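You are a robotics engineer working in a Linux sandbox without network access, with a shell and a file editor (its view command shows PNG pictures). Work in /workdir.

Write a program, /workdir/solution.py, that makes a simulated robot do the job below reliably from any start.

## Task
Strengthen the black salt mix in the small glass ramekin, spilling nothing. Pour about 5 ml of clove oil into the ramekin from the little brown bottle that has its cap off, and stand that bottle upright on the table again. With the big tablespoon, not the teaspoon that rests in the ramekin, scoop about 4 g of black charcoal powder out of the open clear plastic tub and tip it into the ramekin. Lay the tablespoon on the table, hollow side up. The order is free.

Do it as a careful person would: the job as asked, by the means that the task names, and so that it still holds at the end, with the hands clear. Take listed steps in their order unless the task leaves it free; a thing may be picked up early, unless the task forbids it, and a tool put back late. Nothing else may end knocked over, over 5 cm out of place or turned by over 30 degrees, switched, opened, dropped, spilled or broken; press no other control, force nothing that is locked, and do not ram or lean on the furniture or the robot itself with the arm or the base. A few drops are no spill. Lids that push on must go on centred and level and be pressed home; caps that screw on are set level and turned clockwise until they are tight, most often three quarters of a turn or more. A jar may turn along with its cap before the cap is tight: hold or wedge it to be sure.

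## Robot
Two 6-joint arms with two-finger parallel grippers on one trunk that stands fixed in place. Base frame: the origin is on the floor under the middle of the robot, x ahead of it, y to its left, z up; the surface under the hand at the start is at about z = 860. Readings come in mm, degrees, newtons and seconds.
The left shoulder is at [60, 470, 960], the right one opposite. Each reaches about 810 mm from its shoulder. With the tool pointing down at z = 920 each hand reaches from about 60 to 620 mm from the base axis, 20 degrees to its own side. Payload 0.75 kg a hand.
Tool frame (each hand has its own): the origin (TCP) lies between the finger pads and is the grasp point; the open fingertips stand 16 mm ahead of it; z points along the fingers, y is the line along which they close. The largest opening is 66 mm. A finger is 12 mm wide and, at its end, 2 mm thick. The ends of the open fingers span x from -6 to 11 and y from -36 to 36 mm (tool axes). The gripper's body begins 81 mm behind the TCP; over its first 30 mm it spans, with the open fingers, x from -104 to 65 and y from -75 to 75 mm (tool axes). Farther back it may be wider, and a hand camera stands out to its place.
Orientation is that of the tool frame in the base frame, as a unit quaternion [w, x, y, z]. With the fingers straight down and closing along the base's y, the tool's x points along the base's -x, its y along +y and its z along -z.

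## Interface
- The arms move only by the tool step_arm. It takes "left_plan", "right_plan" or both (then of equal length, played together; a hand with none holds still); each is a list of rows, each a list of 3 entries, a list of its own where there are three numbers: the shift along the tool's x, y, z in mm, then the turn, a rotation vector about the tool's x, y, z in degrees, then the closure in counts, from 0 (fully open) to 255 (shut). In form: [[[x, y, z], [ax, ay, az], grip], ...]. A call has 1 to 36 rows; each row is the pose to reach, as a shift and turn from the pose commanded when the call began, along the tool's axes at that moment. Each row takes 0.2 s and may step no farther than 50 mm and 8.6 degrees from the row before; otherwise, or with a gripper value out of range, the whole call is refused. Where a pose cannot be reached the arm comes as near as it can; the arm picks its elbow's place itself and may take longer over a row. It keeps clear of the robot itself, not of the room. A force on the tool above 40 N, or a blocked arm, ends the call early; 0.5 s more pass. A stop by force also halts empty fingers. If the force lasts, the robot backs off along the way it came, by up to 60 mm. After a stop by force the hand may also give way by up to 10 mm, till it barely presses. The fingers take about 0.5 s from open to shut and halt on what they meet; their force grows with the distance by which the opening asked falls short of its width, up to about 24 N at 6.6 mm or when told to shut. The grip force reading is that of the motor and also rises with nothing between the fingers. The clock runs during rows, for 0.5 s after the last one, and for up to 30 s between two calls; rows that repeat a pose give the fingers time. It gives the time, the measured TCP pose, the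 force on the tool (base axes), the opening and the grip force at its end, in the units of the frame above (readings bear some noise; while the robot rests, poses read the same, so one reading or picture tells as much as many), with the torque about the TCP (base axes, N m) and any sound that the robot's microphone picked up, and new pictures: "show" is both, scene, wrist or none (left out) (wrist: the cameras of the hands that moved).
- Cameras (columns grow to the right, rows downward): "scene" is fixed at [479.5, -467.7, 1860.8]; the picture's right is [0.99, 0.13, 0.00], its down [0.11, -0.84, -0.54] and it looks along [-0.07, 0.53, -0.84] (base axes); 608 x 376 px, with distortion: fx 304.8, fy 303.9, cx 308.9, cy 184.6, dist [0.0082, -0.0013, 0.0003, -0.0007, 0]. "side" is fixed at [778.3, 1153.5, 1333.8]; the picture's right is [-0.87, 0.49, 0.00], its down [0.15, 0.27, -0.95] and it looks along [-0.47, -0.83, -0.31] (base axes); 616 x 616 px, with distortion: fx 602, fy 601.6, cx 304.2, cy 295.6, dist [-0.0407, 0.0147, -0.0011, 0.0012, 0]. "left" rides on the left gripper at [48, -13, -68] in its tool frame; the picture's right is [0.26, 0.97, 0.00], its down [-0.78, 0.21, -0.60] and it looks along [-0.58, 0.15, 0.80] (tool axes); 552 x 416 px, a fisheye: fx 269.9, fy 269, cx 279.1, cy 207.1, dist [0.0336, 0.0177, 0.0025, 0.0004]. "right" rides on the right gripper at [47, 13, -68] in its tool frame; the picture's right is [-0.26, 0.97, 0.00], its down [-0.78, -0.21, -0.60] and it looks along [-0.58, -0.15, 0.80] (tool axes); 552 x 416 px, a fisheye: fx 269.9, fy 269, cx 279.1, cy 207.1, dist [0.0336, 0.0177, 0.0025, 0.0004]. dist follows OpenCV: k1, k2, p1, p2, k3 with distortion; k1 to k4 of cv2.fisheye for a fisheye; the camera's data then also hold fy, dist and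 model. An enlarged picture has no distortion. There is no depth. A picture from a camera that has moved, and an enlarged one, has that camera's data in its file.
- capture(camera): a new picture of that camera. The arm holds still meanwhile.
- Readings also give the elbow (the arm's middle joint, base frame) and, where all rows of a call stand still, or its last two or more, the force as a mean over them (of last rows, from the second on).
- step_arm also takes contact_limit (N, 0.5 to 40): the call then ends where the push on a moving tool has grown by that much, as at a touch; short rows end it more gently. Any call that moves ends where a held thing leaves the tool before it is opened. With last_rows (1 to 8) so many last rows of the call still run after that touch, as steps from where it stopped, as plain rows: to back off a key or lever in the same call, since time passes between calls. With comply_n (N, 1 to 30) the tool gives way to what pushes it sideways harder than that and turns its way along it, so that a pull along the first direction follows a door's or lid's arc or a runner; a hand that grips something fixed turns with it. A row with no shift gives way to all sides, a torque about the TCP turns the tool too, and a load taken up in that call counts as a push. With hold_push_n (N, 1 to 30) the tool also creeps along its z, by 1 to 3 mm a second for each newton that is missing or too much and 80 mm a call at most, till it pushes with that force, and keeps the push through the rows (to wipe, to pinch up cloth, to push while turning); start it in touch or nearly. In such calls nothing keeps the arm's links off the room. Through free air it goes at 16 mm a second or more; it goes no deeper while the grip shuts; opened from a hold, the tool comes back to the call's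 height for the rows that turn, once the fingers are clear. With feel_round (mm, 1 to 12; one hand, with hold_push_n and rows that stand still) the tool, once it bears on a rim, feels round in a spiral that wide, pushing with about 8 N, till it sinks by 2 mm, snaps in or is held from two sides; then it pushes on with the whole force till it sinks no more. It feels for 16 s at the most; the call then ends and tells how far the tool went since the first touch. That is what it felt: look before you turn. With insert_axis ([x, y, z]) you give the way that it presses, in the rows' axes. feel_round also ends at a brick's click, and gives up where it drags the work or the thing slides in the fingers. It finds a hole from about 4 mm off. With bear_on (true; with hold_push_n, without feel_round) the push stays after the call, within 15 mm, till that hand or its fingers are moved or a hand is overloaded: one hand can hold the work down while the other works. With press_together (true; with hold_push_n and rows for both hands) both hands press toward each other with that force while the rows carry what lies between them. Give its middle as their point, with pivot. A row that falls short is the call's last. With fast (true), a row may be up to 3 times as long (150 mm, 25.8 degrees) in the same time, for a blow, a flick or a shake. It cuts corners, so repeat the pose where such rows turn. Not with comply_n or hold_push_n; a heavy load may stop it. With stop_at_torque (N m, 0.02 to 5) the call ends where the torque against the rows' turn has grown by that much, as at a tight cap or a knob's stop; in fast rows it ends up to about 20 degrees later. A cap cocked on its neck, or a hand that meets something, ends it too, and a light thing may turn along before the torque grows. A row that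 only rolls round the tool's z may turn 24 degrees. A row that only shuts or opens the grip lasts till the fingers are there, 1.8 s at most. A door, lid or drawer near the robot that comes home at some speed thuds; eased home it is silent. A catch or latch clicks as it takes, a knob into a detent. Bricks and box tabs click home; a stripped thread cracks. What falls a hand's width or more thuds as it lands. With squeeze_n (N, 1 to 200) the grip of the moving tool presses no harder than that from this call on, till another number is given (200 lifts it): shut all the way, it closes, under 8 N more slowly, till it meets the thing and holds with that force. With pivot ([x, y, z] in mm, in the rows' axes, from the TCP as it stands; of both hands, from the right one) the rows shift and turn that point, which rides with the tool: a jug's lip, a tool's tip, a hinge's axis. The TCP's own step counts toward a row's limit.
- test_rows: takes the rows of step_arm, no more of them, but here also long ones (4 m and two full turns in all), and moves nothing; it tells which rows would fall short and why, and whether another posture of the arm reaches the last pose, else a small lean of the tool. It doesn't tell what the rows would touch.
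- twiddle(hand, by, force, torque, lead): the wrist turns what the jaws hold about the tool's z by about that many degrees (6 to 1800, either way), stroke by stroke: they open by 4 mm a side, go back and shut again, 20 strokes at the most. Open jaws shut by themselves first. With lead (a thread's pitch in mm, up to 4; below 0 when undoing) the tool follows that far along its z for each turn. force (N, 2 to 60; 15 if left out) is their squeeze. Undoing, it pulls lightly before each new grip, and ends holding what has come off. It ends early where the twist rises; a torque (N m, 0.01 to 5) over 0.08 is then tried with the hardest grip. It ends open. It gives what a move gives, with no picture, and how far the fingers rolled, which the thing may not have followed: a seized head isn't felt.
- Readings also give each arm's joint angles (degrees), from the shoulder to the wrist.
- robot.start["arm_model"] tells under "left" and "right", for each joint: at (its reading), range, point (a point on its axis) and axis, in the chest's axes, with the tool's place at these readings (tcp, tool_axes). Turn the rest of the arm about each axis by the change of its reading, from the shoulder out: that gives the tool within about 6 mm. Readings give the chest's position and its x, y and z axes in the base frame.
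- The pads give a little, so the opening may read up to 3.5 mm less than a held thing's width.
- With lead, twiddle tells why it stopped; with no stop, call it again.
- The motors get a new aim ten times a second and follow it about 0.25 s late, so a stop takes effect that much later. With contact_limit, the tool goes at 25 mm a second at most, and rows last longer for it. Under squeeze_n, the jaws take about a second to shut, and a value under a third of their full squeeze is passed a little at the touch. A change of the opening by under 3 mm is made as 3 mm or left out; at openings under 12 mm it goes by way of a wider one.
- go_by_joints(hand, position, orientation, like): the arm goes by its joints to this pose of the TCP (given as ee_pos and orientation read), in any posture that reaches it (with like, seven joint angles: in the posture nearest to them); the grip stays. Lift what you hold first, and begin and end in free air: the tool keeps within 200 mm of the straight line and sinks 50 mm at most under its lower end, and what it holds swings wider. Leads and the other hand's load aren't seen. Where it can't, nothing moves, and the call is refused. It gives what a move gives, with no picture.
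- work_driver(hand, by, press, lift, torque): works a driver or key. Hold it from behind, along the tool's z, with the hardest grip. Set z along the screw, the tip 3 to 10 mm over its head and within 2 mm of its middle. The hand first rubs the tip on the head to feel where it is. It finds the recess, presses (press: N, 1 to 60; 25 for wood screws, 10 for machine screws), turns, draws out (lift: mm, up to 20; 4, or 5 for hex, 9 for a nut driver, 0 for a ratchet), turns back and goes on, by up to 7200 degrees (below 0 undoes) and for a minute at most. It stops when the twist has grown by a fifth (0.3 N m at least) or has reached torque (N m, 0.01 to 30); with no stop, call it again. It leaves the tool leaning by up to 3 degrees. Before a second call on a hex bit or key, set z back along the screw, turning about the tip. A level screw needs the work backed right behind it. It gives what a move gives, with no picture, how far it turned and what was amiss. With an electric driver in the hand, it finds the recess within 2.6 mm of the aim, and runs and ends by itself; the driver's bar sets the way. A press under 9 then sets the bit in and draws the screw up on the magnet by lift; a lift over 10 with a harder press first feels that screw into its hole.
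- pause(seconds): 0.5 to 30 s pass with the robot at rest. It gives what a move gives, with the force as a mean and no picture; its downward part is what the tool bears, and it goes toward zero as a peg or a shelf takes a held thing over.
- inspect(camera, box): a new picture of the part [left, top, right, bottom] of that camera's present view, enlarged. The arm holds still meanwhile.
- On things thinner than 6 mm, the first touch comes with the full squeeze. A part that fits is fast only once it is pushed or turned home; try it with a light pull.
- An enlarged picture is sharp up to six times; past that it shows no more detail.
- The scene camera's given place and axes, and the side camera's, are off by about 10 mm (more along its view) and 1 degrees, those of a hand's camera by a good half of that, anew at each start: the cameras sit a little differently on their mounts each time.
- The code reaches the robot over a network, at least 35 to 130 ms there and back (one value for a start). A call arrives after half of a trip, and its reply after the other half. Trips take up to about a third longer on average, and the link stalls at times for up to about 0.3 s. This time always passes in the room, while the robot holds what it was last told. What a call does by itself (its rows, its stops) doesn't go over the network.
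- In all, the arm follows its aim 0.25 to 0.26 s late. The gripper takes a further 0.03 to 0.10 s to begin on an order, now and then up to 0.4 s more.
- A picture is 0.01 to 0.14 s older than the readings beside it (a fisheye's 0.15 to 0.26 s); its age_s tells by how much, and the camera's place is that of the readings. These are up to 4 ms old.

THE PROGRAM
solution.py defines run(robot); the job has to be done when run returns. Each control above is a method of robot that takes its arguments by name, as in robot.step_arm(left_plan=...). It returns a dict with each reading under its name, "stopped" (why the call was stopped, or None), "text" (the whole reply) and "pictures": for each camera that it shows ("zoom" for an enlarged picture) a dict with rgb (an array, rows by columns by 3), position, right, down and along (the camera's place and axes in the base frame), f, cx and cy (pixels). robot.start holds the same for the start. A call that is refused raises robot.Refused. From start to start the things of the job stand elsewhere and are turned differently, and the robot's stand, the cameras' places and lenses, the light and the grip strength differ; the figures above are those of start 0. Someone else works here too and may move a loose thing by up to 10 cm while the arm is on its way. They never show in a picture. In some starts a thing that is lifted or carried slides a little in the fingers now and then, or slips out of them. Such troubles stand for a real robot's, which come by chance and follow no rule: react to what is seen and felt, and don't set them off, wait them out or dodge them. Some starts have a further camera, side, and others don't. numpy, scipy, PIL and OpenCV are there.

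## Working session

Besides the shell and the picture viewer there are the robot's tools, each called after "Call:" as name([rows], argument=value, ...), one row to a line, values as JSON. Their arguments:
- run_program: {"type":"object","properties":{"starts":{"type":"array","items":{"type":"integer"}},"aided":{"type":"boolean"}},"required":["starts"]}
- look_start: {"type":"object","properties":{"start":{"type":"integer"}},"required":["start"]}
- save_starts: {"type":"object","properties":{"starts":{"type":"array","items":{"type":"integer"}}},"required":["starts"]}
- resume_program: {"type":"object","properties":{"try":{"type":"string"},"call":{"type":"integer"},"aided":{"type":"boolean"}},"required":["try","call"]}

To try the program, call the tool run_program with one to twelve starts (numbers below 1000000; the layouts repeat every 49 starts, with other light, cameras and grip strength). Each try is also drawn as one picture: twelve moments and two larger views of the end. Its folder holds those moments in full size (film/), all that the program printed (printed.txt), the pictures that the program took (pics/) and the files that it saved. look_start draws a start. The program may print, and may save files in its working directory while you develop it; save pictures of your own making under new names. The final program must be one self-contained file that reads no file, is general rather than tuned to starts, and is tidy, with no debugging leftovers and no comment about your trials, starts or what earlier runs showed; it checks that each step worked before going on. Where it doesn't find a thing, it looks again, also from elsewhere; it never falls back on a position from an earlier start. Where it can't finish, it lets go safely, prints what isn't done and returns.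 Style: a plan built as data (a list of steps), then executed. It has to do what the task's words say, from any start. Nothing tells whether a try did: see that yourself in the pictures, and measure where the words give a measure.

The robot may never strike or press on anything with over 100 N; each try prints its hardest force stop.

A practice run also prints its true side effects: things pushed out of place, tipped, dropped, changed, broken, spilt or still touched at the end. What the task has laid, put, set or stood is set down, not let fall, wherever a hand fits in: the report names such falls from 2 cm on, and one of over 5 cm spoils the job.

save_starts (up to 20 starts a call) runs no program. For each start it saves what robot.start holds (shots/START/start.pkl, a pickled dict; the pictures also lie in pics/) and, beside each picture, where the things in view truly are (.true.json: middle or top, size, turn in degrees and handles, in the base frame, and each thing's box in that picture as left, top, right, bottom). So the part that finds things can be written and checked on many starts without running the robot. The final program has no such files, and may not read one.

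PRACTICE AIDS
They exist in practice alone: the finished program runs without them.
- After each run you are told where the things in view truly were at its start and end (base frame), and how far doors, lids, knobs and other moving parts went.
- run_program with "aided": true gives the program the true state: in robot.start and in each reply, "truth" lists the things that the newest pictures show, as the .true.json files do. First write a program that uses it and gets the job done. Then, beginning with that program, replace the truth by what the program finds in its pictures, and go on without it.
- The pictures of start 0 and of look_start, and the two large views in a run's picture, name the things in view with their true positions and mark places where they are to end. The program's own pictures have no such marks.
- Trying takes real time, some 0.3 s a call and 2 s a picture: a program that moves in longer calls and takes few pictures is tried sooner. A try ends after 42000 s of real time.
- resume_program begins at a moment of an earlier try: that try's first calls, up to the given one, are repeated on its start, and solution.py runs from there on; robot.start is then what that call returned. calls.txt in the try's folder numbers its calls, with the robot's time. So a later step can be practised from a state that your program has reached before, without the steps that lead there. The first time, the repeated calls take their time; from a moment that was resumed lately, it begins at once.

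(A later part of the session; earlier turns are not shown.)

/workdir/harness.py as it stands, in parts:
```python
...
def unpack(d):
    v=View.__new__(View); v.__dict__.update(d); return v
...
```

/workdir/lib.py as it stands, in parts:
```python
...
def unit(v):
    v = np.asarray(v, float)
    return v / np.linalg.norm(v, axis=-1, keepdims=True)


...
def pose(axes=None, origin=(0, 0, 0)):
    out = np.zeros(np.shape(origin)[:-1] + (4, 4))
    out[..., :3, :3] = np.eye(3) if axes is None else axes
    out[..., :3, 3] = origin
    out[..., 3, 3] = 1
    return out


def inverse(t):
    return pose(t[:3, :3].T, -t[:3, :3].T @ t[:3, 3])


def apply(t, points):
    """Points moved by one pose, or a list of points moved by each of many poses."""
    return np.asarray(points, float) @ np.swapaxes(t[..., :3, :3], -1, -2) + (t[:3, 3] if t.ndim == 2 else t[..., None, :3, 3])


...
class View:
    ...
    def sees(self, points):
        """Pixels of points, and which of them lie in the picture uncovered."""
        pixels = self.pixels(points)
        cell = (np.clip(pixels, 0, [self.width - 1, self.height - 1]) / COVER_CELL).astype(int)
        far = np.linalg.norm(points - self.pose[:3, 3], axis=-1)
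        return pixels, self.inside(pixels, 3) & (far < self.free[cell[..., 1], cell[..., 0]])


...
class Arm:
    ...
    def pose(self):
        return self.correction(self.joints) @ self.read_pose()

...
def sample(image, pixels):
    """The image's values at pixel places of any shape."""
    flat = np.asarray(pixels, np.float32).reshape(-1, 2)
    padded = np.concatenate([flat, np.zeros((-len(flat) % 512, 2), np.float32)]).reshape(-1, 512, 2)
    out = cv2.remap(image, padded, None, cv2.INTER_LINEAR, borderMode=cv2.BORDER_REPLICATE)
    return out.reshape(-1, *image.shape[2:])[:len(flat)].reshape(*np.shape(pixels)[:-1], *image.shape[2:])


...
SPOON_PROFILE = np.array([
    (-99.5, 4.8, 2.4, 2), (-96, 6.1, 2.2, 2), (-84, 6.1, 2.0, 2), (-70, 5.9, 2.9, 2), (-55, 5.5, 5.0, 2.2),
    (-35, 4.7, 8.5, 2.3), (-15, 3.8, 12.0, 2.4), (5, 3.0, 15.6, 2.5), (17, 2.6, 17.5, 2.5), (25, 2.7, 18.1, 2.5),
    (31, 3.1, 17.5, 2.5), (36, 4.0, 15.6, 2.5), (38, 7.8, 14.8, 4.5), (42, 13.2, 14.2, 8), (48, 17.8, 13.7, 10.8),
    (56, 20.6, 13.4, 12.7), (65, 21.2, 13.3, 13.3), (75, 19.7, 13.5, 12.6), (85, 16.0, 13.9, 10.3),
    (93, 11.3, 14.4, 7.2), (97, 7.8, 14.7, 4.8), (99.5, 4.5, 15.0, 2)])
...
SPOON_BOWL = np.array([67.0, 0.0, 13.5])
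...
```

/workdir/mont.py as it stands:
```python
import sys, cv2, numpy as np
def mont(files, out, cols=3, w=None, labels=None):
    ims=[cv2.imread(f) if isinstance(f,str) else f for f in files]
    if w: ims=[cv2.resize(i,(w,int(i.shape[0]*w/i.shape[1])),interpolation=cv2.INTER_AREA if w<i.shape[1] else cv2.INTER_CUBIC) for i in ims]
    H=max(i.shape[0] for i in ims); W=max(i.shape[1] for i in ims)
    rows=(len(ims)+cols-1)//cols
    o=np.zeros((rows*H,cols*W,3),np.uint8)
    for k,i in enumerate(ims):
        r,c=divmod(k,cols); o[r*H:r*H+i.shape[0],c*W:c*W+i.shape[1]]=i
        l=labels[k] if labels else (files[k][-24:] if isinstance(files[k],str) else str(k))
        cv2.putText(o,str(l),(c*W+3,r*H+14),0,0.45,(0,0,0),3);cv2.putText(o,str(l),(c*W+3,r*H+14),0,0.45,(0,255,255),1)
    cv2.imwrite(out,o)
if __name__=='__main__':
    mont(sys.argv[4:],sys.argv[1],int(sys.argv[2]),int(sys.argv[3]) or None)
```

```bash
cd /workdir; head -c 7000 runs/026_start18/out.txt
```

```text
STEP look the table over call 0 t 0.0
> survey [] call 0
= fit (np.float64(0.27320281982361205), [v, v, v, v, v, v, v, v, v, v, v, v, v, v, v, v, v, v]) call 59
STEP find the things call 59 t 90.2
> search [['tub', 'ramekin', 'bottle', 'spoon']] call 59
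   cand tub [(310, -63, 0.75)]
   fit 1 call 66 tub sr 0.71 at [310.2 -64.  860. ] d [ 0.2 -1.   0. ] [0. 0. 0.]
   cand ramekin [(397, 51, 0.59), (790, -132, 0.42), (898, 432, 0.26), (817, 582, 0.25), (898, 468, 0.2), (826, -414, 0.19)]
   fit 2 call 68 ramekin sl 0.55 at [400.6  53.3 860. ] d [3.6 2.3 0. ] [0. 0. 0.]
   cand bottle [(487, 252, 0.5), (739, -393, 0.17), (799, -108, 0.16)]
   fit 3 call 70 bottle s 0.70 at [486.1 253.3 860. ] d [-0.9  1.3  0. ] [0. 0. 0.]
   cand spoon [(511, -249, 0.83), (844, 636, 0.32)]
   fit 4 call 71 spoon s 0.61 at [ 514.7 -251.7  860. ] d [4.1 2.1 0. ] [0.  0.  0.4]
STEP take the open bottle call 71 t 90.2
   open left 56 {} 55.9 0.0 [ 268.1  469.9 1140.1]
= manoeuvre (273, 40) call 74
   fit 5 call 77 tub s 0.72 at [310.2 -64.  860. ] d [-0. -0.  0.] [0. 0. 0.]
   fit 6 call 78 ramekin s 0.66 at [400.5  53.5 860. ] d [-0.   0.2  0. ] [0. 0. 0.]
   fit 7 call 80 bottle sl 0.61 at [486.1 253.3 860. ] d [0. 0. 0.] [0. 0. 0.]
   fit 8 call 81 spoon s 0.61 at [ 514.7 -251.7  860. ] d [ 0. -0.  0.] [0. 0. 0.]
= missing [] call 81
   ease left [ 2.3  2.3 -0.1] F [-3.1 -0.2 -1.6]
   fit 9 call 85 bottle sl 0.64 at [486.1 253.3 860. ] d [-0.  0.  0.] [0. 0. 0.]
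   ease left [ 0.9 -0.6 -0.2] F [-2.2  0.7 -1.3]
   open left 0 {'squeeze_n': 200} 23.4 33.0 [487.2 252.6 880.1]
   open left 0 {} 23.4 33.4 [487.2 252.6 880. ]
   fit 10 call 93 bottle sl 0.47 at [485.7 256.5 959.6] d [0. 0. 0.] [0. 0. 0.]
   fit 11 call 93 bottle sl 0.46 at [485.3 256.5 959.9] d [ 0.  -0.4  0.2] [ 0. -0.  0.]
   fit 12 call 93 bottle sl 0.47 at [485.2 256.5 959.9] d [ 0.  -0.5  9.2] [ 0. -0.  0.]
   fit 13 call 93 bottle sl 0.23 at [484.6 260.8 939.6] d [-4.1 -0.8 -2. ] [ 0. -0.  0.]
STEP pour the clove oil call 93 t 127.5
= manoeuvre (20, 1, 0, 9) call 93
   fit 14 call 100 ramekin srl 0.60 at [399.8  53.  860. ] d [-0.8 -0.5  0. ] [0. 0. 0.]
   fit 15 call 101 spoon s 0.61 at [ 514.6 -251.7  860. ] d [-0.1 -0.   0. ] [ 0.   0.  -0.1]
= missing [] call 101
   fit 16 call 104 bottle srl 0.41 at [369.8  60.8 957.9] d [0. 0. 0.] [0. 0. 0.]
   fit 17 call 104 bottle srl 0.41 at [369.5  60.9 958. ] d [-0.2  0.2  0.1] [ 0. -0. -0.]
   fit 18 call 104 bottle srl 0.26 at [370.6  61.9 949.4] d [1.3 0.8 0.5] [ 0. -0. -0.]
   fit 19 call 104 bottle srl 0.24 at [370.6  59.9 940.4] d [ 0.6 -1.2  0.5] [ 0. -0. -0.]
   fit 20 call 108 bottle sl 0.59 at [323.2  42.7 918.2] d [0. 0. 0.] [0. 0. 0.]
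   fit 21 call 108 bottle sl 0.59 at [323.8  43.8 917.1] d [1.4 0.9 0.3] [-0.  0. -0.]
   fit 22 call 108 bottle sl 0.35 at [316.8  41.5 912.6] d [1.7 1.1 0.6] [-0.  0. -0.]
   fit 23 call 108 bottle sl 0.29 at [311.2  39.9 907.7] d [3.  1.5 2.2] [-0.  0. -0.]
   fit 24 call 110 ramekin sr 0.63 at [398.7  53.7 860. ] d [-1.1  0.8  0. ] [0. 0. 0.]
   fit 25 call 116 bottle l 0.47 at [318.3  42.6 923.8] d [0. 0. 0.] [0. 0. 0.]
   fit 26 call 116 bottle l 0.46 at [318.   43.1 922.6] d [1.2 0.5 0. ] [0. 0. 0.]
   fit 27 call 116 bottle l 0.30 at [311.5  40.6 924.4] d [-0.1  0.5  2. ] [0. 0. 0.]
   fit 28 call 116 bottle l 0.30 at [302.5  39.8 918.4] d [6.5 2.7 2.6] [0. 0. 0.]
STEP stand the bottle on the table call 122 t 174.4
   fit 29 call 125 bottle srl 0.42 at [365.8  60.3 960.1] d [0. 0. 0.] [0. 0. 0.]
   fit 30 call 125 bottle srl 0.41 at [365.6  60.5 960.5] d [-0.1  0.3  0.4] [-0. -0. -0.]
   fit 31 call 125 bottle srl 0.31 at [365.5  60.5 955.4] d [-0.1  0.3  4.3] [-0. -0. -0.]
   fit 32 call 125 bottle srl 0.27 at [363.6  59.3 946.2] d [-2.2 -0.3  4. ] [-0. -0. -0.]
= manoeuvre array([[  0.05,   1.  ,   0.  , 486.12],       [ -1.  ,   0.05,   0.  , 253.27],       [  0.  ,   0.  ,   1.  , 860.  ],       [  0.  ,   0.  ,   0.  ,   1.  ]]) call 127
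   fit 33 call 130 tub s 0.72 at [310.2 -64.  860. ] d [-0.  0.  0.] [0. 0. 0.]
   fit 34 call 131 ramekin s 0.66 at [400.4  53.4 860. ] d [ 1.8 -0.3  0. ] [0. 0. 0.]
   fit 35 call 132 spoon s 0.61 at [ 514.7 -251.7  860. ] d [0.1 0.  0. ] [0.  0.  0.1]
= missing [] call 132
   fit 36 call 134 bottle sl 0.48 at [485.5 254.  961.3] d [0. 0. 0.] [0. 0. 0.]
   fit 37 call 134 bottle sl 0.48 at [484.9 254.4 961.2] d [-0.4 -0.6 -0.1] [-0. -0. -0.]
   fit 38 call 134 bottle sl 0.48 at [484.8 254.4 961.2] d [-0.4 -0.7  9. ] [-0. -0. -0.]
   fit 39 call 134 bottle sl 0.22 at [486.5 257.  941.8] d [-2.7  1.1 -1.5] [-0. -0. -0.]
   ease left [-1.2  2.6 -2.8] F [ 1.3 -1.1 -2.9]
   fit 40 call 138 bottle sl 0.46 at [484.9 256.1 877.2] d [0. 0. 0.] [0. 0. 0.]
   fit 41 call 138 bottle sl 0.46 at [484.5 256.8 877.3] d [-0.7 -0.3  0. ] [ 0. -0. -0.]
   fit 42 call 138 bottle sl 0.46 at [484.5 256.9 877.2] d [-0.7 -0.3  8.9] [ 0. -0. -0.]
   fit 43 call 138 bottle sl 0.24 at [485.2 256.8 857.2] d [-0.3  0.5 -2.1] [ 0. -0. -0.]
   ease left [-1.7 -2.   1.4] F [ 3.1 -0.9 -2. ]
   open left 46 {'squeeze_n': 200} 46.3 0.1 [484.1 250.9 879.6]
   fit 44 call 146 bottle sl 0.62 at [484.9 251.5 860. ] d [0.6 0.2 0. ] [0. 0. 0.]
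STEP take the tablespoon call 146 t 202.5
   open right 32 {} 32.0 0.0 [ 268.  -471.2 1142.7]
= manoeuvre (54, 54, 15) call 149
   fit 45 call 152 tub s 0.76 at [310.1 -64.1 860. ] d [-0.1 -0.1  0. ] [0. 0. 0.]
   fit 46 call 153 ramekin s 0.66 at [400.5  53.5 860. ] d [0.1 0.1 0. ] [0. 0. 0.]
   fit 47 call 154 bottle s 0.69 at [485.  251.3 860. ] d [ 0.  -0.2  0. ] [0. 0. 0.]
   fit 48 call 156 spoon sr 0.58 at [ 516.3 -253.4  860. ] d [2.3 0.7 0. ] [0.  0.  0.8]
= missing [] call 156
   ease right [-3.  -0.3 -1.6] F [11.  10.1  0.8]
   fit 49 call 160 spoon sr 0.08 at [ 509.6 -253.4  860. ] d [-3.1 -6.   0. ] [0.  0.  3.7]
Could not take the tablespoon: the spoon is not where it should be
STEP get clear call 160 t 219.3
   open right 32.0 {'squeeze_n': 200} 32.0 0.0 [ 501.2 -230.2  921. ]
   open left 46.3 {'squeeze_n': 200} 46.3 0.0 [ 266.2  463.8 1139.1]
   fit 50 call 167 tub s 0.71 at [310.3 -64.  860. ] d [0.2 0.1 0. ] [0. 0. 0.]
   fit 51 call 168 ramekin s 0.66 at [400.5  53.5 860. ] d [0. 0. 0.] [0. 0. 0.]
   fit 52 call 169 bottle s 0.70 at [485.  251.2 860. ] d [ 0. -0.  0.] [0. 0. 0.]
   fit 53 call 170 spoon s 0.10 at [ 514.2 -251.4  860. ] d [-2.8 -1.   0. ] [ 0.  0. -1.]
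= missing ['spoon'] call 170
STEP find the things call 170 t 228.4
> search [['spoon']] call 170
   cand spoon [(268, 33, 0.46), (592, -330, 0.39), (382, 111, 0.25), (574, -585, 0.23), (274, -183, 0.21), (847, 630, 0.2)]
   fit 54 call 177 spoon sl 0.14 at [256.9  36.1 860. ] d [ 5.7 10.   0. ] [ 0.   0.  -2.8]
   fit 55 call 178 spoon s 0.29 at [ 593.9 -321.9  860. ] d [-6.8  4.8  0. ] [0.  0.  1.8]
   fit 56 call 180 spoon sl 0.24 at [382.8 107.9 860. ] d [3.2 0.2 0. ] [ 0.   0.  -1.1]
   fit 57 call 181 spoon r 0.19 at [ 574.7 -586.4  860. ] d [1.3 0.9 0. ] [ 0.   0.  -1.3]
   fit 58 call 183 spoon s
```

```bash
cd /workdir; grep -v "ramekin s\|bottle s\|missing \[\]" runs/026_start18/out.txt | sed -n '62,190p' | cut -c1-170; grep weigh runs/026_start18/out.txt | tr '\n' ';'
```

```text
   fit 62 call 206 spoon sr 0.55 at [ 580.3 -281.7  860. ] d [ 1. -0.  0.] [0. 0. 0.]
   ease right [ 1.  -6.2 -0.6] F [-8.8 -7.  -5.3]
   fit 63 call 210 spoon sr 0.51 at [ 580.  -281.7  860. ] d [-0.1 -0.3  0. ] [ 0.   0.  -0.1]
   ease right [-0.5 -0.4  2.1] F [19.9 16.1  1.8]
   open right 0 {'squeeze_n': 200} 8.6 33.3 [ 568.3 -258.   877.2]
   open right 0 {} 8.6 32.9 [ 568.1 -258.1  877.2]
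   grip slant 53.0 u -31 in tool [ 9.1 -0.2  4.6] w 8.6
   fit 64 call 217 spoon s 0.68 at [ 578.4 -284.8  956.9] d [0. 0. 0.] [0. 0. 0.]
   fit 65 call 217 spoon s 0.68 at [ 577.  -283.7  955.2] d [-1.5 -0.9 -1.7] [ 1.1  0.1 -0.6]
   grip slant 53.0 u -31 in tool [ 9.1 -0.2  4.6] w 8.6
STEP get a better hold of the tablespoon call 217 t 267.2
= manoeuvre (-18, 26) call 217
   fit 66 call 224 tub srl 0.64 at [310.  -63.8 860. ] d [-0.2  0.2  0. ] [0. 0. 0.]
   fit 69 call 228 spoon sl 0.43 at [ 241.9  -41.1 1002.3] d [0. 0. 0.] [0. 0. 0.]
   fit 70 call 228 spoon sl 0.41 at [ 241.3  -39.4 1002.4] d [-1.   1.4 -0.4] [ 0.8 -0.5  0.3]
   fit 71 call 228 spoon sl 0.41 at [ 241.1  -39.4 1002.4] d [-0.1  1.3  5.9] [  0.7 -12.4   0.3]
   fit 72 call 228 spoon sl 0.40 at [ 242.3  -39.4 1002.2] d [-2.5  1.7 -6.4] [1.4 9.4 0.7]
   fit 73 call 228 spoon sl 0.20 at [232.5 -37.3 996. ] d [-1.2  0.7  1.5] [-0.1 -2.8  0.9]
   fit 74 call 228 spoon sl 0.18 at [ 242.7  -42.3 1014.3] d [-5.1 -0.9  0. ] [-0.3  4.6  0.2]
   grip slant 53.0 u -31 in tool [ 9.1 -0.2  4.6] w 8.6
   ease right [3.3 2.3 1.8] F [ -4.  -10.4  -5.6]
   open right 30 {'squeeze_n': 200} 30.4 0.1 [252.5 -41.2 969.7]
Could not get a better hold of the tablespoon: test: spoon left in the tub
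STEP get clear call 236 t 295.1
   open right 30.4 {'squeeze_n': 200} 30.4 0.0 [ 269.3 -465.  1142.9]
   open left 46.3 {'squeeze_n': 200} 46.3 0.0 [ 268.   469.  1140.8]
   fit 75 call 239 tub s 0.69 at [310.2 -64.  860. ] d [ 0.1 -0.2  0. ] [0. 0. 0.]
STEP find the things call 241 t 297.5
> search [['spoon']] call 241
   cand spoon [(268, 39, 0.46), (577, -588, 0.32), (382, 111, 0.25), (607, -435, 0.25), (274, -183, 0.21), (847, 630, 0.2)]
   fit 78 call 248 spoon sl 0.11 at [262.1  40.9 860. ] d [3.2 5.3 0. ] [0.  0.  1.9]
   fit 79 call 249 spoon r 0.19 at [ 575.3 -585.8  860. ] d [-1.9 -2.   0. ] [ 0.   0.  -1.2]
   fit 80 call 251 spoon sl 0.24 at [383.  106.8 860. ] d [4.3 0.3 0. ] [ 0.   0.  -0.4]
   fit 81 call 252 spoon s 0.18 at [ 607.3 -430.4  860. ] d [4.5 1.1 0. ] [0.  0.  8.4]
   fit 82 call 254 spoon sr 0.12 at [ 274.7 -184.4  860. ] d [1.1 1.1 0. ] [ 0.   0.  -1.9]
   cand spoon [(589, -504, 0.24), (559, -591, 0.23), (559, -588, 0.23), (565, -591, 0.23), (268, 51, 0.22), (274, -183, 0.21)]
   fit 83 call 265 spoon r 0.11 at [ 591.9 -504.5  860. ] d [-0.2  3.   0. ] [ 0.   0.  -0.6]
   fit 84 call 266 spoon r 0.09 at [ 560.1 -592.8  860. ] d [1.4 1.6 0. ] [0.  0.  2.8]
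   fit 85 call 267 spoon r 0.09 at [ 560.4 -590.5  860. ] d [1.9 2.1 0. ] [0.  0.  0.6]
   fit 86 call 268 spoon r 0.09 at [ 565.8 -589.5  860. ] d [-1.6  0.4  0. ] [0.  0.  1.7]
   fit 87 call 271 spoon srl 0.11 at [266.6  50.6 860. ] d [-0.1  1.5  0. ] [0.  0.  1.9]
   fit 88 call 274 spoon srl 0.21 at [335.9 -30.5 928.6] d [11.  -4.7  0.9] [-4.5 -2.4  0.6]
   fit 89 call 274 spoon srl 0.13 at [ 326.6 -108.4  931. ] d [ 5.5  1.4 -1.1] [ 7.8 -0.7  1.8]
   fit 90 call 274 spoon srl 0.21 at [358.9 -42.7 930.6] d [ 1.5 -1.5 -5.4] [10.5 -3.8 -1.8]
   cand spoon [(862, 639, 0.24), (559, -591, 0.23), (559, -588, 0.23), (565, -591, 0.23), (271, -180, 0.21), (265, 54, 0.18)]
   fit 91 call 283 spoon r 0.09 at [ 561.2 -583.8  860. ] d [-7.6 -0.1  0. ] [0.  0.  2.6]
   fit 92 call 283 spoon r 0.09 at [ 562.4 -580.3  860. ] d [-8.3  0.8 -0. ] [0.  0.  1.8]
   fit 93 call 283 spoon r 0.09 at [ 561.  -596.1  860. ] d [ 6.  -2.7  0. ] [0.  0.  0.7]
   fit 94 call 285 spoon sr 0.12 at [ 274.7 -182.3  860. ] d [1.1 4.2 0. ] [ 0.   0.  -2.1]
   fit 95 call 287 spoon sl 0.16 at [260.1  50.2 860. ] d [-2.1  5.9 -0. ] [ 0.   0.  -3.5]
   fit 96 call 289 spoon sr 0.21 at [347.1 -35.5 938. ] d [1.4 5.2 4.6] [-4.1 -1.3 -0.3]
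   fit 97 call 289 spoon sr 0.46 at [264.5 -46.5 934.8] d [ 1.7 -0.9  0.6] [-2.6 -3.2  4. ]
   fit 98 call 289 spoon sr 0.46 at [264.9 -46.8 934.9] d [2.  0.7 1. ] [-1.7 -3.6  2.5]
STEP take the tablespoon out of the tub call 289 t 316.5
   open right 40 {} 40.6 0.0 [ 268.3 -466.9 1140.9]
= manoeuvre -10.0 call 294
   fit 99 call 297 tub s 0.68 at [310.2 -64.  860. ] d [-0.  0.  0.] [0. 0. 0.]
   fit 102 call 301 spoon sr 0.46 at [264.3 -46.6 934. ] d [ 0.1  0.  -1.1] [-0.4 -0.1 -0.1]
   ease right [-0.  -0.4 -2.6] F [-0.4 -3.6 -2.9]
   fit 103 call 305 spoon sr 0.50 at [264.6 -46.8 934.1] d [ 0.3 -0.1  0.3] [ 0.3 -0.2  0.1]
   ease right [ 0.1 -0.   0.7] F [ -0.6 -10.7  -3.8]
   fit 104 call 309 spoon sr 0.46 at [265.3 -47.  933.8] d [0.7 0.  0.2] [ 0.1 -0.7  0. ]
   ease right [ 0.8 -0.9  1.1] F [-1.   1.2 -1.1]
   open right 0 {'squeeze_n': 200} 10.4 33.0 [222.5 -34.8 976.4]
   open right 0 {} 10.4 33.3 [222.5 -34.8 976.5]
   grip slant -9.8 u -56 in tool [ 2.6 -0.   5.1] w 10.4
   fit 105 call 316 spoon sr 0.40 at [ 238.6  -42.5 1002.4] d [0. 0. 0.] [0. 0. 0.]
   fit 106 call 316 spoon sr 0.41 at [ 238.5  -41.8 1002.4] d [-0.3  0.7 -0.1] [0.  0.5 0.1]
   fit 107 call 316 spoon sr 0.29 at [234.2 -39.2 990.8] d [ 2.5  1.9 -0.6] [-0.2 -0.3  1.5]
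   fit 108 call 316 spoon sr 0.32 at [ 240.3  -43.  1007.8] d [-1.6  0.1 -5.9] [-0.1  5.1 -0.9]
   fit 109 call 316 spoon sr 0.28 at [219.  -33.4 983.2] d [-2.7  3.1 -5.6] [-0.4  6.4  2.5]
   fit 110 call 316 spoon sr 0.21 at [ 248.5  -46.5 1024.4] d [ 3.7 -0.9 -0.2] [ 0.2 -4.3 -1.5]
   grip slant -9.8 u -56 in tool [ 2.6 -0.   5.1] w 10.4
STEP scoop the charcoal call 316 t 345.1
= manoeuvre (-18, 27) call 316
   fit 111 call 323 tub srl 0.60 at [309.3 -64.6 860. ] d [-0.8 -0.6  0. ] [0. 0. 0.]
   fit 114 call 328 spoon srl 0.38 at [ 240.1  -41.4 1003.5] d [0. 0. 0.] [0. 0. 0.]
   fit 115 call 328 spoon srl 0.40 at [ 239.6  -40.4 1004.9] d [-1.3  0.8  1. ] [ 1.2  1.3 -0.1]
   fit 116 call 328 spoon srl 0.33 at [ 235.3  -38.8 1001.9] d [-3.8  1.   7.2] [ 0.1 -8.7  0.2]
   fit 117 call 328 spoon srl 0.31 at [ 247.1  -43.1 1006.6] d [ 4.3  0.5 -6.9] [ 0.1  6.4 -0.1]
   fit 118 call 328 spoon srl 0.22 at [220.9 -32.3 981.1] d [-0.3  2.7 -7.5] [-0.3  3.3  2.9]
   fit 119 call 328 spoon srl 0.18 at [ 247.9  -43.5 1027.5] d [1.2 0.3 1.8] [ 1.5 -1.2 -0.3]
   grip slant -9.8 u -56 in tool [ 2.6 -0.   5.1] w 10.4
   fit 120 call 334 spoon srl 0.38 at [ 237.6  -41.3 1000.7] d [0. 0. 0.] [0. 0. 0.]
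   fit 121 call 334 spoon srl 0.39 at [ 237.5  -40.4 1001.9] d [-0.8  0.8  0.9] [ 1.4  0.7 -0.1]
   fit 122 call 334 spoon srl 0.33 at [ 231.9  -38.4 1000. ] d [-5.   1.1  7.3] [ 0.2 -9.2 -0. ]
   fit 123 call 334 spoon srl 0.28 at [ 240.3  -41.6 1004.2] d [-0.2  0.6 -7.5] [-0.   6.6 -0.5]
   fit 124 call 334 spoon srl 0.22 at [226.2 -35.6 987.8] d [-1.8  2.   5.2] [-0.3 -5.8  2. ]
   fit 125 call 334 spoon srl 0.16 at [ 246.5  -44.7 1027.3] d [ 2.6 -0.5  4.3] [-0.2 -1.6 -1.2]
   grip slant -9.8 u -56 in tool [ 2.6 -0.   5.1] w 10.4
   weigh 1 0.01 sl
STEP scoop the charcoal call 336 t 368.4
= manoeuvre (-18, 27) call 336
   fit 126 call 341 tub srl 0.60 at [307.1 -63.6 860. ] d [-2.2  0.9  0. ] [0. 0. 0.]
   fit 129 call 346 spoon srl 0.37 at [ 238.9  -39.9 1005. ] d [0. 0. 0.] [0. 0. 0.]
   fit 130 call 346 spoon srl 0.39 at [ 240.5  -39.9 1005.3] d [1.2 0.4 0.9] [ 0.8  0.2 -0.3]
   fit 131 call 346 spoon srl 0.32 at [ 234.   -37.6 1003.8] d [-4.1  0.6  7.5] [ 0.2 -9.2 -0.2]
   fit 132 call 346 spoon srl 0.25 at [ 237.1  -38.9 1009.5] d [-5.   0.4 -7.7] [-0.1  6.7 -0.7]
   fit 133 call 346 spoon srl 0.21 at [219.3 -31.  982.3] d [-0.2  2.1 -8. ] [-0.4  3.6  2.2]
   fit 134 call 346 spoon srl 0.17 at [ 245.1  -42.  1030.1] d [-0.3  0.2  2.7] [ 1.1 -0.9 -0.5]
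   grip slant -9.8 u -56 in tool [ 2.6 -0.   5.1] w 10.4
   fit 135 call 352 spoon srl 0.37 at [ 234.8  -42.5 1004.6] d [0. 0. 0.] [0. 0. 0.]
   fit 136 call 352 spoon srl 0.38 at [ 234.3  -41.8 1006.3] d [-1.4  0.6  1.3] [ 1.3  0.3 -0.1]
   fit 137 call 352 spoon srl 0.34 at [ 231.   -40.7 1003.7] d [-3.3  0.5  8.5] [ -0.1 -10.   -0.1]
   fit 138 call 352 spoon srl 0.35 at [ 232.4  -41.4 1007. ] d [-5.1  0.4 -9.8] [-0.3 11.  -0.3]
   fit 139 call 352 spoon srl 0.21 at [215.1 -33.7 982.2] d [-0.4  2.2 -7.8] [-0.2  3.6  2.4]
   fit 140 call 352 spoon srl 0.19 at [ 240.9  -44.4 1025.7] d [-0.4  0.2 -1.2] [ 0.6 -3.1 -0.1]
   grip slant -9.8 u -56 in tool [ 2.6 -0.   5.1] w 10.4
   weigh 2 0.0 sl
STEP scoop the charcoal call 354 t 387.5
= manoeuvre (-18, 27) call 354
   fit 141 call 359 tub srl 0.62 at [306.6 -62.2 860. ] d [-0.5  1.4  0. ] [0. 0. 0.]
   fit 144 call 364 spoon srl 0.38 at [ 236.3  -42.7 1003.8] d [0. 0. 0.] [0. 0. 0.]
   fit 145 call 364 spoon srl 0.37 at [ 236.6  -42.4 1005. ] d [-0.3  0.4  1.3] [ 0.9  1.  -0.3]
   fit 146 call 364 spoon srl 0.34 at [ 231.6  -40.7 1002.6] d [-3.8  0.4  7.7] [ -0.  -10.1  -0.3]
   fit 147 call 364 spoon srl 0.36 at [ 235.8  -42.2 1006.7] d [-3.2  0.4 -8.8] [ 0.5 11.  -0.2]
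   fit 148 call 364 spoon srl 0.21 at [217.8 -34.6 982.5] d [-0.4  1.8 -6. ] [-0.1  2.7  2.2]
   fit 149 call 364 spoon srl 0.18 at [ 242.6  -44.8 1027.5] d [-0.1  0.1  1.4] [ 0.7 -1.5 -0.6]
   grip slant -9.8 u -56 in tool [ 2.6 -0.   5.1] w 10.4
   fit 150 call 370 spoon srl 0.36 at [ 236.1  -39.6 1004. ] d [0. 0. 0.] [0. 0. 0.]
   fit 151 call 370 spoon srl 0.39 at [ 237.6  -39.6 1005.1] d [0.8 0.5 1.7] [ 1.1  0.1 -0.2]
   fit 152 call 370 spoon srl 0.25 at [228.5 -35.5 992.9] d [-0.5  1.5 -2.2] [0.2 1.3 1.7]
   fit 153 call 370 spoon srl 0.36 at [ 237.7  -39.3 1006.4] d [-1.2  0.7 -8.9] [ 1.1 10.1 -0.1]
   fit 154 call 370 spoon srl 0.22 at [217.  -30.9 981.9] d [-0.2  2.2 -7.2] [-0.2  3.9  2.2]
   fit 155 call 370 spoon srl 0.18 at [ 241.3  -41.5 1027.1] d [-1.2 -0.1  0.8] [ 0.2 -1.8 -0.8]
   grip slant -10.0 u -57 in tool [0.9 0.7 5.2] w 10.4
   weigh 3 0.0 sl
STEP scoop the charcoal call 372 t 406.2
= manoeuvre (-18, 27) call 372
   weigh 1 0.01 sl;   weigh 2 0.0 sl;   weigh 3 0.0 sl;   weigh 4 0.0 sl;   weigh 5 0.01 sl;   weigh 6 0.01 sl;   weigh 7 0.01 sl;   weigh 8 0.02 sl;   weigh 9 0.0 sl;   weigh 10 0.0 sl;   weigh 11 0.0 sl;   weigh 12 0.0 sl;   weigh 13 0.02 sl;   weigh 14 0.0 sl;   weigh 15 0.0 sl;   weigh 16 0.0 sl;   weigh 17 0.0 sl;   weigh 18 0.0 sl;   weigh 19 0.0 sl;   weigh 20 0.0 sl;   weigh 21 0.01 sl;   weigh 22 0.0 sl;   weigh 23 0.03 sl;   weigh 24 0.0 sl;   weigh 25 0.0 sl;   weigh 26 0.01 sl;   weigh 27 0.0 sl;   weigh 28 0.0 sl;   weigh 29 0.02 sl;   weigh 30 0.0 sl;   weigh 31 0.05 sl;   weigh 32 0.0 sl;   weigh 33 0.0 sl;   weigh 34 0.0 sl;   weigh 35 0.0 sl;   weigh 36 0.01 sl;   weigh 37 0.0 sl;   weigh 38 0.02 sl;   weigh 39 0.01 sl;   weigh 40 0.0 sl;   weigh 41 0.02 sl;   weigh 42 0.02 s;
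```

```bash
cd /workdir; for d in runs/026_*; do echo $d $(grep "weigh\|STEP scoop\|STEP put\|STEP tip" $d/out.txt | head -24 | sed 's/STEP \([a-z]*\).*/\1/; s/ *weigh [0-9]* //' | tr '\n' ' '); done; sed -n '/^def grams_on/,/^class /p' src/e_vision.py
```

```text
runs/026_start13 scoop 2.94 sl scoop 6.5 sl put 0.0 sl scoop 4.68 sl tip 0.02 s
runs/026_start15 scoop 5.03 sl put 0.0 sl scoop 4.25 sl tip 0.0 s
runs/026_start17 scoop 3.72 sl tip 0.02 s
runs/026_start18 scoop 0.01 sl scoop 0.0 sl scoop 0.0 sl scoop 0.0 sl scoop 0.01 sl scoop 0.01 sl scoop 0.01 sl scoop 0.02 sl scoop 0.0 sl scoop 0.0 sl scoop 0.0 sl scoop 0.0 sl
runs/026_start23 scoop 6.8 sl put 0.0 sl scoop 4.09 sl tip 0.0 s
runs/026_start25 scoop 2.8 sr scoop 3.3 sr scoop 5.54 sr put 0.0 sr scoop 4.79 sr tip 0.0 sr
runs/026_start28 scoop 6.03 sl put 0.0 sl scoop 2.19 sl scoop 4.93 sl put 0.0 sl scoop 3.6 sl tip 0.03 sl
runs/026_start3 scoop 2.82 sl scoop 4.66 sl put 0.01 sl scoop 3.3 sl tip tip 0.06 s
runs/026_start32 scoop 7.05 sl put 0.0 sl scoop 1.87 sl scoop 4.0 sl tip 0.0 sl
runs/026_start34 scoop 6.1 l put 0.0 l scoop 5.08 l put 0.0 l scoop 4.07 l tip None
runs/026_start7 scoop 4.09 sl tip 0.05 sl
runs/026_start9 scoop 3.78 sl tip 0.02 sl
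def grams_on(spoon, views):
    """The weight of the powder in a spoon, from how much of its bowl is dark in all views, beginning at the tip."""
    grid = np.dstack(np.meshgrid(np.arange(98.5, 45, -1), np.arange(-20, 21), SPOON_BOWL[2]))
    dark = np.abs(grid[..., 1]) < np.interp(grid[..., 0], *SPOON_PROFILE[:, :2].T) - 2
    widths, shown = dark.sum(0), np.zeros_like(dark)
    for view in views:
        if unit(apply(inverse(spoon), view.pose[:3, 3]) - SPOON_BOWL)[2] > 0.25:
            pixels, seen = view.sees(apply(spoon, grid))
            grey = view.rgb.max(-1).astype(np.float32)
            dark &= (sample(grey, pixels) < 0.46 * np.percentile(grey, 90)) | ~seen
            shown |= seen
    if shown[:, :35].mean() < 0.8:
        return None
    heap = np.cumprod((dark.sum(0) > 0.2 * widths) | (grid[0, :, 0] > 91))
    return 4.0 * (dark.sum(0) @ heap / AREA_OF_4_GRAMS) ** 1.5
```

```bash
cd /workdir; python mont.py /tmp/m.jpg 2 700 runs/026_start18/w01.jpg runs/026_start18/w02.jpg runs/026_start18/w05.jpg runs/026_start18/w20.jpg runs/026_start18/f121_spoon.jpg runs/026_start18/f136_spoon.jpg
```

```text
(no output)
```

View /tmp/m.jpg

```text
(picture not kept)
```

```bash
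cd /workdir; export OMP_NUM_THREADS=1; cat > wt2.py <<'E'
import glob,harness
from harness import *
for f in sorted(glob.glob('runs/02[3-9]*/w*.pkl')):
    if '026_start18' in f and int(f[-6:-4])>3: continue
    spoon,vs,g=pickle.load(open(f,'rb')); vs=[unpack(v) for v in vs]
    if g is not None and g<0.5 and '18' not in f: continue
    grid = np.dstack(np.meshgrid(np.arange(98.5, 40, -1), np.arange(-20, 21), SPOON_BOWL[2]))
    ins = np.abs(grid[..., 1]) < np.interp(grid[..., 0], *SPOON_PROFILE[:, :2].T) - 2
    out=[]
    for v in vs:
        if unit(apply(inverse(spoon), v.pose[:3, 3]) - SPOON_BOWL)[2] > 0.25:
            px,seen=v.sees(apply(spoon,grid)); grey=v.rgb.max(-1).astype(np.float32); s=sample(grey,px)
            tip=ins&(grid[...,0]>82)&(grid[...,0]<94)&(np.abs(grid[...,1])<8); rear=ins&(grid[...,0]<56)
            out.append('%s p90 %3d p99 %3d | bowl90 %3d tip %3d/%3d rear %3d/%3d/%3d'%(v.side[0],np.percentile(grey,90),np.percentile(grey,99),np.percentile(s[ins],90),*np.percentile(s[tip],[50,95]),*np.percentile(s[rear],[10,50,90])))
    print(f[5:-4].replace('start',''),g and round(g,1),' || '.join(out))
E
python wt2.py
```

```text
023_11/w01 2.7 s p90 228 p99 235 | bowl90 223 tip  76/ 93 rear 110/172/227 || r p90 255 p99 255 | bowl90 254 tip  90/115 rear 164/197/255
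023_11/w02 3.4 s p90 228 p99 235 | bowl90 224 tip  78/ 98 rear 102/171/227 || r p90 255 p99 255 | bowl90 254 tip  94/117 rear 158/195/255
023_12/w01 3.2 s p90 233 p99 237 | bowl90 194 tip  64/ 76 rear 131/169/201 || l p90 231 p99 236 | bowl90 192 tip  53/ 66 rear 128/169/191
023_12/w02 4.5 s p90 233 p99 237 | bowl90 187 tip  64/ 71 rear 134/170/202 || l p90 255 p99 255 | bowl90 205 tip  57/ 79 rear 143/188/209
023_13/w01 6.0 s p90 236 p99 249 | bowl90  63 tip  56/ 66 rear   1/  3/  6 || l p90 248 p99 255 | bowl90 196 tip  37/ 65 rear 119/160/243
023_13/w03 4.0 s p90 236 p99 249 | bowl90 143 tip  55/ 67 rear   7/113/143 || l p90 235 p99 243 | bowl90 208 tip  53/ 64 rear 127/156/226
023_15/w01 7.3 s p90 239 p99 245 | bowl90  80 tip  75/ 85 rear   3/  7/ 27 || l p90 255 p99 255 | bowl90 205 tip  61/ 69 rear 166/189/217
023_15/w03 3.4 s p90 239 p99 245 | bowl90 162 tip  68/ 73 rear   6/ 73/159 || l p90 241 p99 253 | bowl90 203 tip  69/ 75 rear 162/182/199
023_16/w01 4.1 s p90 246 p99 253 | bowl90 226 tip  71/ 83 rear 119/157/231 || l p90 222 p99 233 | bowl90  98 tip  59/ 65 rear   2/ 10/149
023_22/w01 3.0 s p90 226 p99 242 | bowl90 230 tip  80/104 rear 130/174/222 || l p90 218 p99 227 | bowl90 191 tip  50/ 53 rear  92/127/156
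023_22/w02 4.0 s p90 226 p99 240 | bowl90 225 tip  69/ 80 rear 125/170/221 || l p90 223 p99 233 | bowl90 189 tip  48/ 57 rear 104/130/154
023_30/w01 3.6 s p90 234 p99 239 | bowl90 192 tip  58/ 64 rear  65/145/209 || l p90 245 p99 251 | bowl90 197 tip  48/ 65 rear  69/153/218
023_4/w01 2.4 l p90 232 p99 255 | bowl90 253 tip  70/ 77 rear 161/196/255
023_4/w02 5.5 l p90 241 p99 255 | bowl90 252 tip  75/ 80 rear 162/203/255
023_4/w04 4.3 l p90 221 p99 251 | bowl90 228 tip  67/ 73 rear 145/180/247
023_6/w01 6.3 s p90 236 p99 255 | bowl90  53 tip  49/ 56 rear   2/  5/  9 || l p90 254 p99 255 | bowl90 188 tip  51/ 61 rear  92/140/206
023_6/w03 2.5 s p90 237 p99 255 | bowl90  99 tip  53/ 56 rear   3/  8/107 || l p90 247 p99 255 | bowl90 204 tip  51/ 55 rear  97/141/189
023_6/w04 5.4 s p90 236 p99 255 | bowl90  56 tip  54/ 60 rear   1/  4/  8 || l p90 254 p99 255 | bowl90 200 tip  53/ 60 rear 104/152/199
023_6/w06 3.8 s p90 237 p99 255 | bowl90 111 tip  53/ 57 rear   4/ 10/107 || l p90 250 p99 255 | bowl90 206 tip  52/ 56 rear  99/145/193
024_13/w01 5.2 s p90 231 p99 245 | bowl90 140 tip  64/ 73 rear  41/132/150 || l p90 252 p99 255 | bowl90 199 tip  60/ 66 rear 124/149/184
026_13/w01 2.9 s p90 239 p99 246 | bowl90  66 tip  59/ 66 rear   3/  6/ 88 || l p90 255 p99 255 | bowl90 193 tip  69/ 74 rear 121/165/192
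026_13/w02 6.5 s p90 239 p99 247 | bowl90  64 tip  63/ 67 rear   1/  5/ 19 || l p90 237 p99 245 | bowl90 168 tip  53/ 63 rear 107/151/177
026_13/w04 4.7 s p90 239 p99 246 | bowl90 148 tip  58/ 65 rear   6/114/149 || l p90 255 p99 255 | bowl90 200 tip  64/ 76 rear 126/172/201
026_15/w01 5.0 s p90 239 p99 245 | bowl90  78 tip  73/ 85 rear   3/  9/ 51 || l p90 251 p99 255 | bowl90 206 tip  62/ 78 rear 153/182/207
026_15/w03 4.2 s p90 238 p99 244 | bowl90  76 tip  75/ 82 rear   2/  6/ 12 || l p90 229 p99 240 | bowl90 205 tip  57/ 68 rear 146/169/192
026_17/w01 3.7 s p90 255 p99 255 | bowl90 230 tip  70/ 87 rear 111/178/201 || l p90 253 p99 255 | bowl90 192 tip  52/ 58 rear 110/148/164
026_18/w01 0.0 s p90 144 p99 249 | bowl90 245 tip 128/151 rear 217/237/249 || l p90 217 p99 252 | bowl90 245 tip  56/ 71 rear 138/179/251
026_18/w02 0.0 s p90 142 p99 249 | bowl90 245 tip 122/140 rear 217/237/249 || l p90 221 p99 255 | bowl90 250 tip  62/ 75 rear 147/199/254
026_18/w03 0.0 s p90 142 p99 249 | bowl90 244 tip 108/140 rear 216/236/248 || l p90 215 p99 250 | bowl90 242 tip  45/ 60 rear 141/183/249
026_23/w01 6.8 s p90 248 p99 255 | bowl90  78 tip  75/ 87 rear   3/ 11/ 40 || l p90 218 p99 232 | bowl90 163 tip  37/ 50 rear  98/142/173
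026_23/w03 4.1 s p90 247 p99 255 | bowl90 186 tip  67/ 77 rear 169/181/199 || l p90 239 p99 253 | bowl90 189 tip  51/ 63 rear  69/146/183
026_25/w01 2.8 s p90 239 p99 252 | bowl90 187 tip  63/ 72 rear  85/159/252 || r p90 206 p99 233 | bowl90 190 tip  59/ 70 rear  81/142/250
026_25/w02 3.3 s p90 239 p99 253 | bowl90 185 tip  67/ 73 rear  79/166/254 || r p90 191 p99 220 | bowl90 193 tip  60/ 65 rear  69/127/232
026_25/w03 5.5 s p90 238 p99 252 | bowl90 169 tip  66/ 72 rear  49/153/254 || r p90 201 p99 226 | bowl90 204 tip  63/ 68 rear  74/141/245
026_25/w05 4.8 s p90 238 p99 251 | bowl90 174 tip  64/ 71 rear  53/152/252 || r p90 208 p99 238 | bowl90 235 tip  63/ 70 rear  82/137/253
026_28/w01 6.0 s p90 241 p99 255 | bowl90 172 tip  76/ 88 rear  17/165/199 || l p90 255 p99 255 | bowl90 214 tip  55/ 59 rear 129/184/229
026_28/w03 2.2 s p90 241 p99 255 | bowl90 228 tip  61/ 81 rear 180/193/224 || l p90 246 p99 255 | bowl90 210 tip  59/ 67 rear 126/175/221
026_28/w04 4.9 s p90 240 p99 255 | bowl90 216 tip  61/ 70 rear 174/190/222 || l p90 255 p99 255 | bowl90 224 tip  55/ 73 rear 159/191/240
026_28/w06 3.6 s p90 241 p99 255 | bowl90 233 tip  68/ 81 rear 182/193/225 || l p90 255 p99 255 | bowl90 221 tip  59/ 70 rear 133/184/220
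026_3/w01 2.8 s p90 224 p99 232 | bowl90 191 tip  55/ 61 rear  53/151/207 || l p90 240 p99 250 | bowl90 204 tip  55/ 63 rear  81/163/219
026_3/w02 4.7 s p90 224 p99 232 | bowl90 187 tip  54/ 60 rear  43/150/204 || l p90 251 p99 255 | bowl90 201 tip  51/ 65 rear  71/166/230
026_3/w04 3.3 s p90 224 p99 233 | bowl90 191 tip  55/ 60 rear  49/149/199 || l p90 240 p99 253 | bowl90 203 tip  47/ 63 rear  58/158/218
026_32/w01 7.0 s p90 221 p99 250 | bowl90  60 tip  56/ 61 rear   3/  7/ 10 || l p90 226 p99 233 | bowl90 179 tip  54/ 60 rear  47/154/200
026_32/w03 1.9 s p90 220 p99 250 | bowl90 204 tip  59/ 64 rear  71/161/187 || l p90 222 p99 230 | bowl90 188 tip  51/ 58 rear  43/149/203
026_32/w04 4.0 s p90 219 p99 245 | bowl90 152 tip  60/ 64 rear   5/ 96/179 || l p90 208 p99 216 | bowl90 171 tip  39/ 54 rear  39/139/193
026_34/w01 6.1 l p90 239 p99 255 | bowl90 210 tip  68/ 73 rear  75/158/193
026_34/w03 5.1 l p90 231 p99 246 | bowl90 218 tip  59/ 68 rear 124/160/189
026_34/w05 4.1 l p90 247 p99 255 | bowl90 231 tip  69/ 80 rear 157/182/211
026_7/w01 4.1 s p90 238 p99 255 | bowl90 245 tip  64/ 76 rear 139/166/254 || l p90 244 p99 251 | bowl90 189 tip  57/ 68 rear 132/154/244
026_9/w01 3.8 s p90 206 p99 247 | bowl90 224 tip  71/ 88 rear  33/169/244 || l p90 235 p99 255 | bowl90 253 tip  54/ 63 rear 143/203/254
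```

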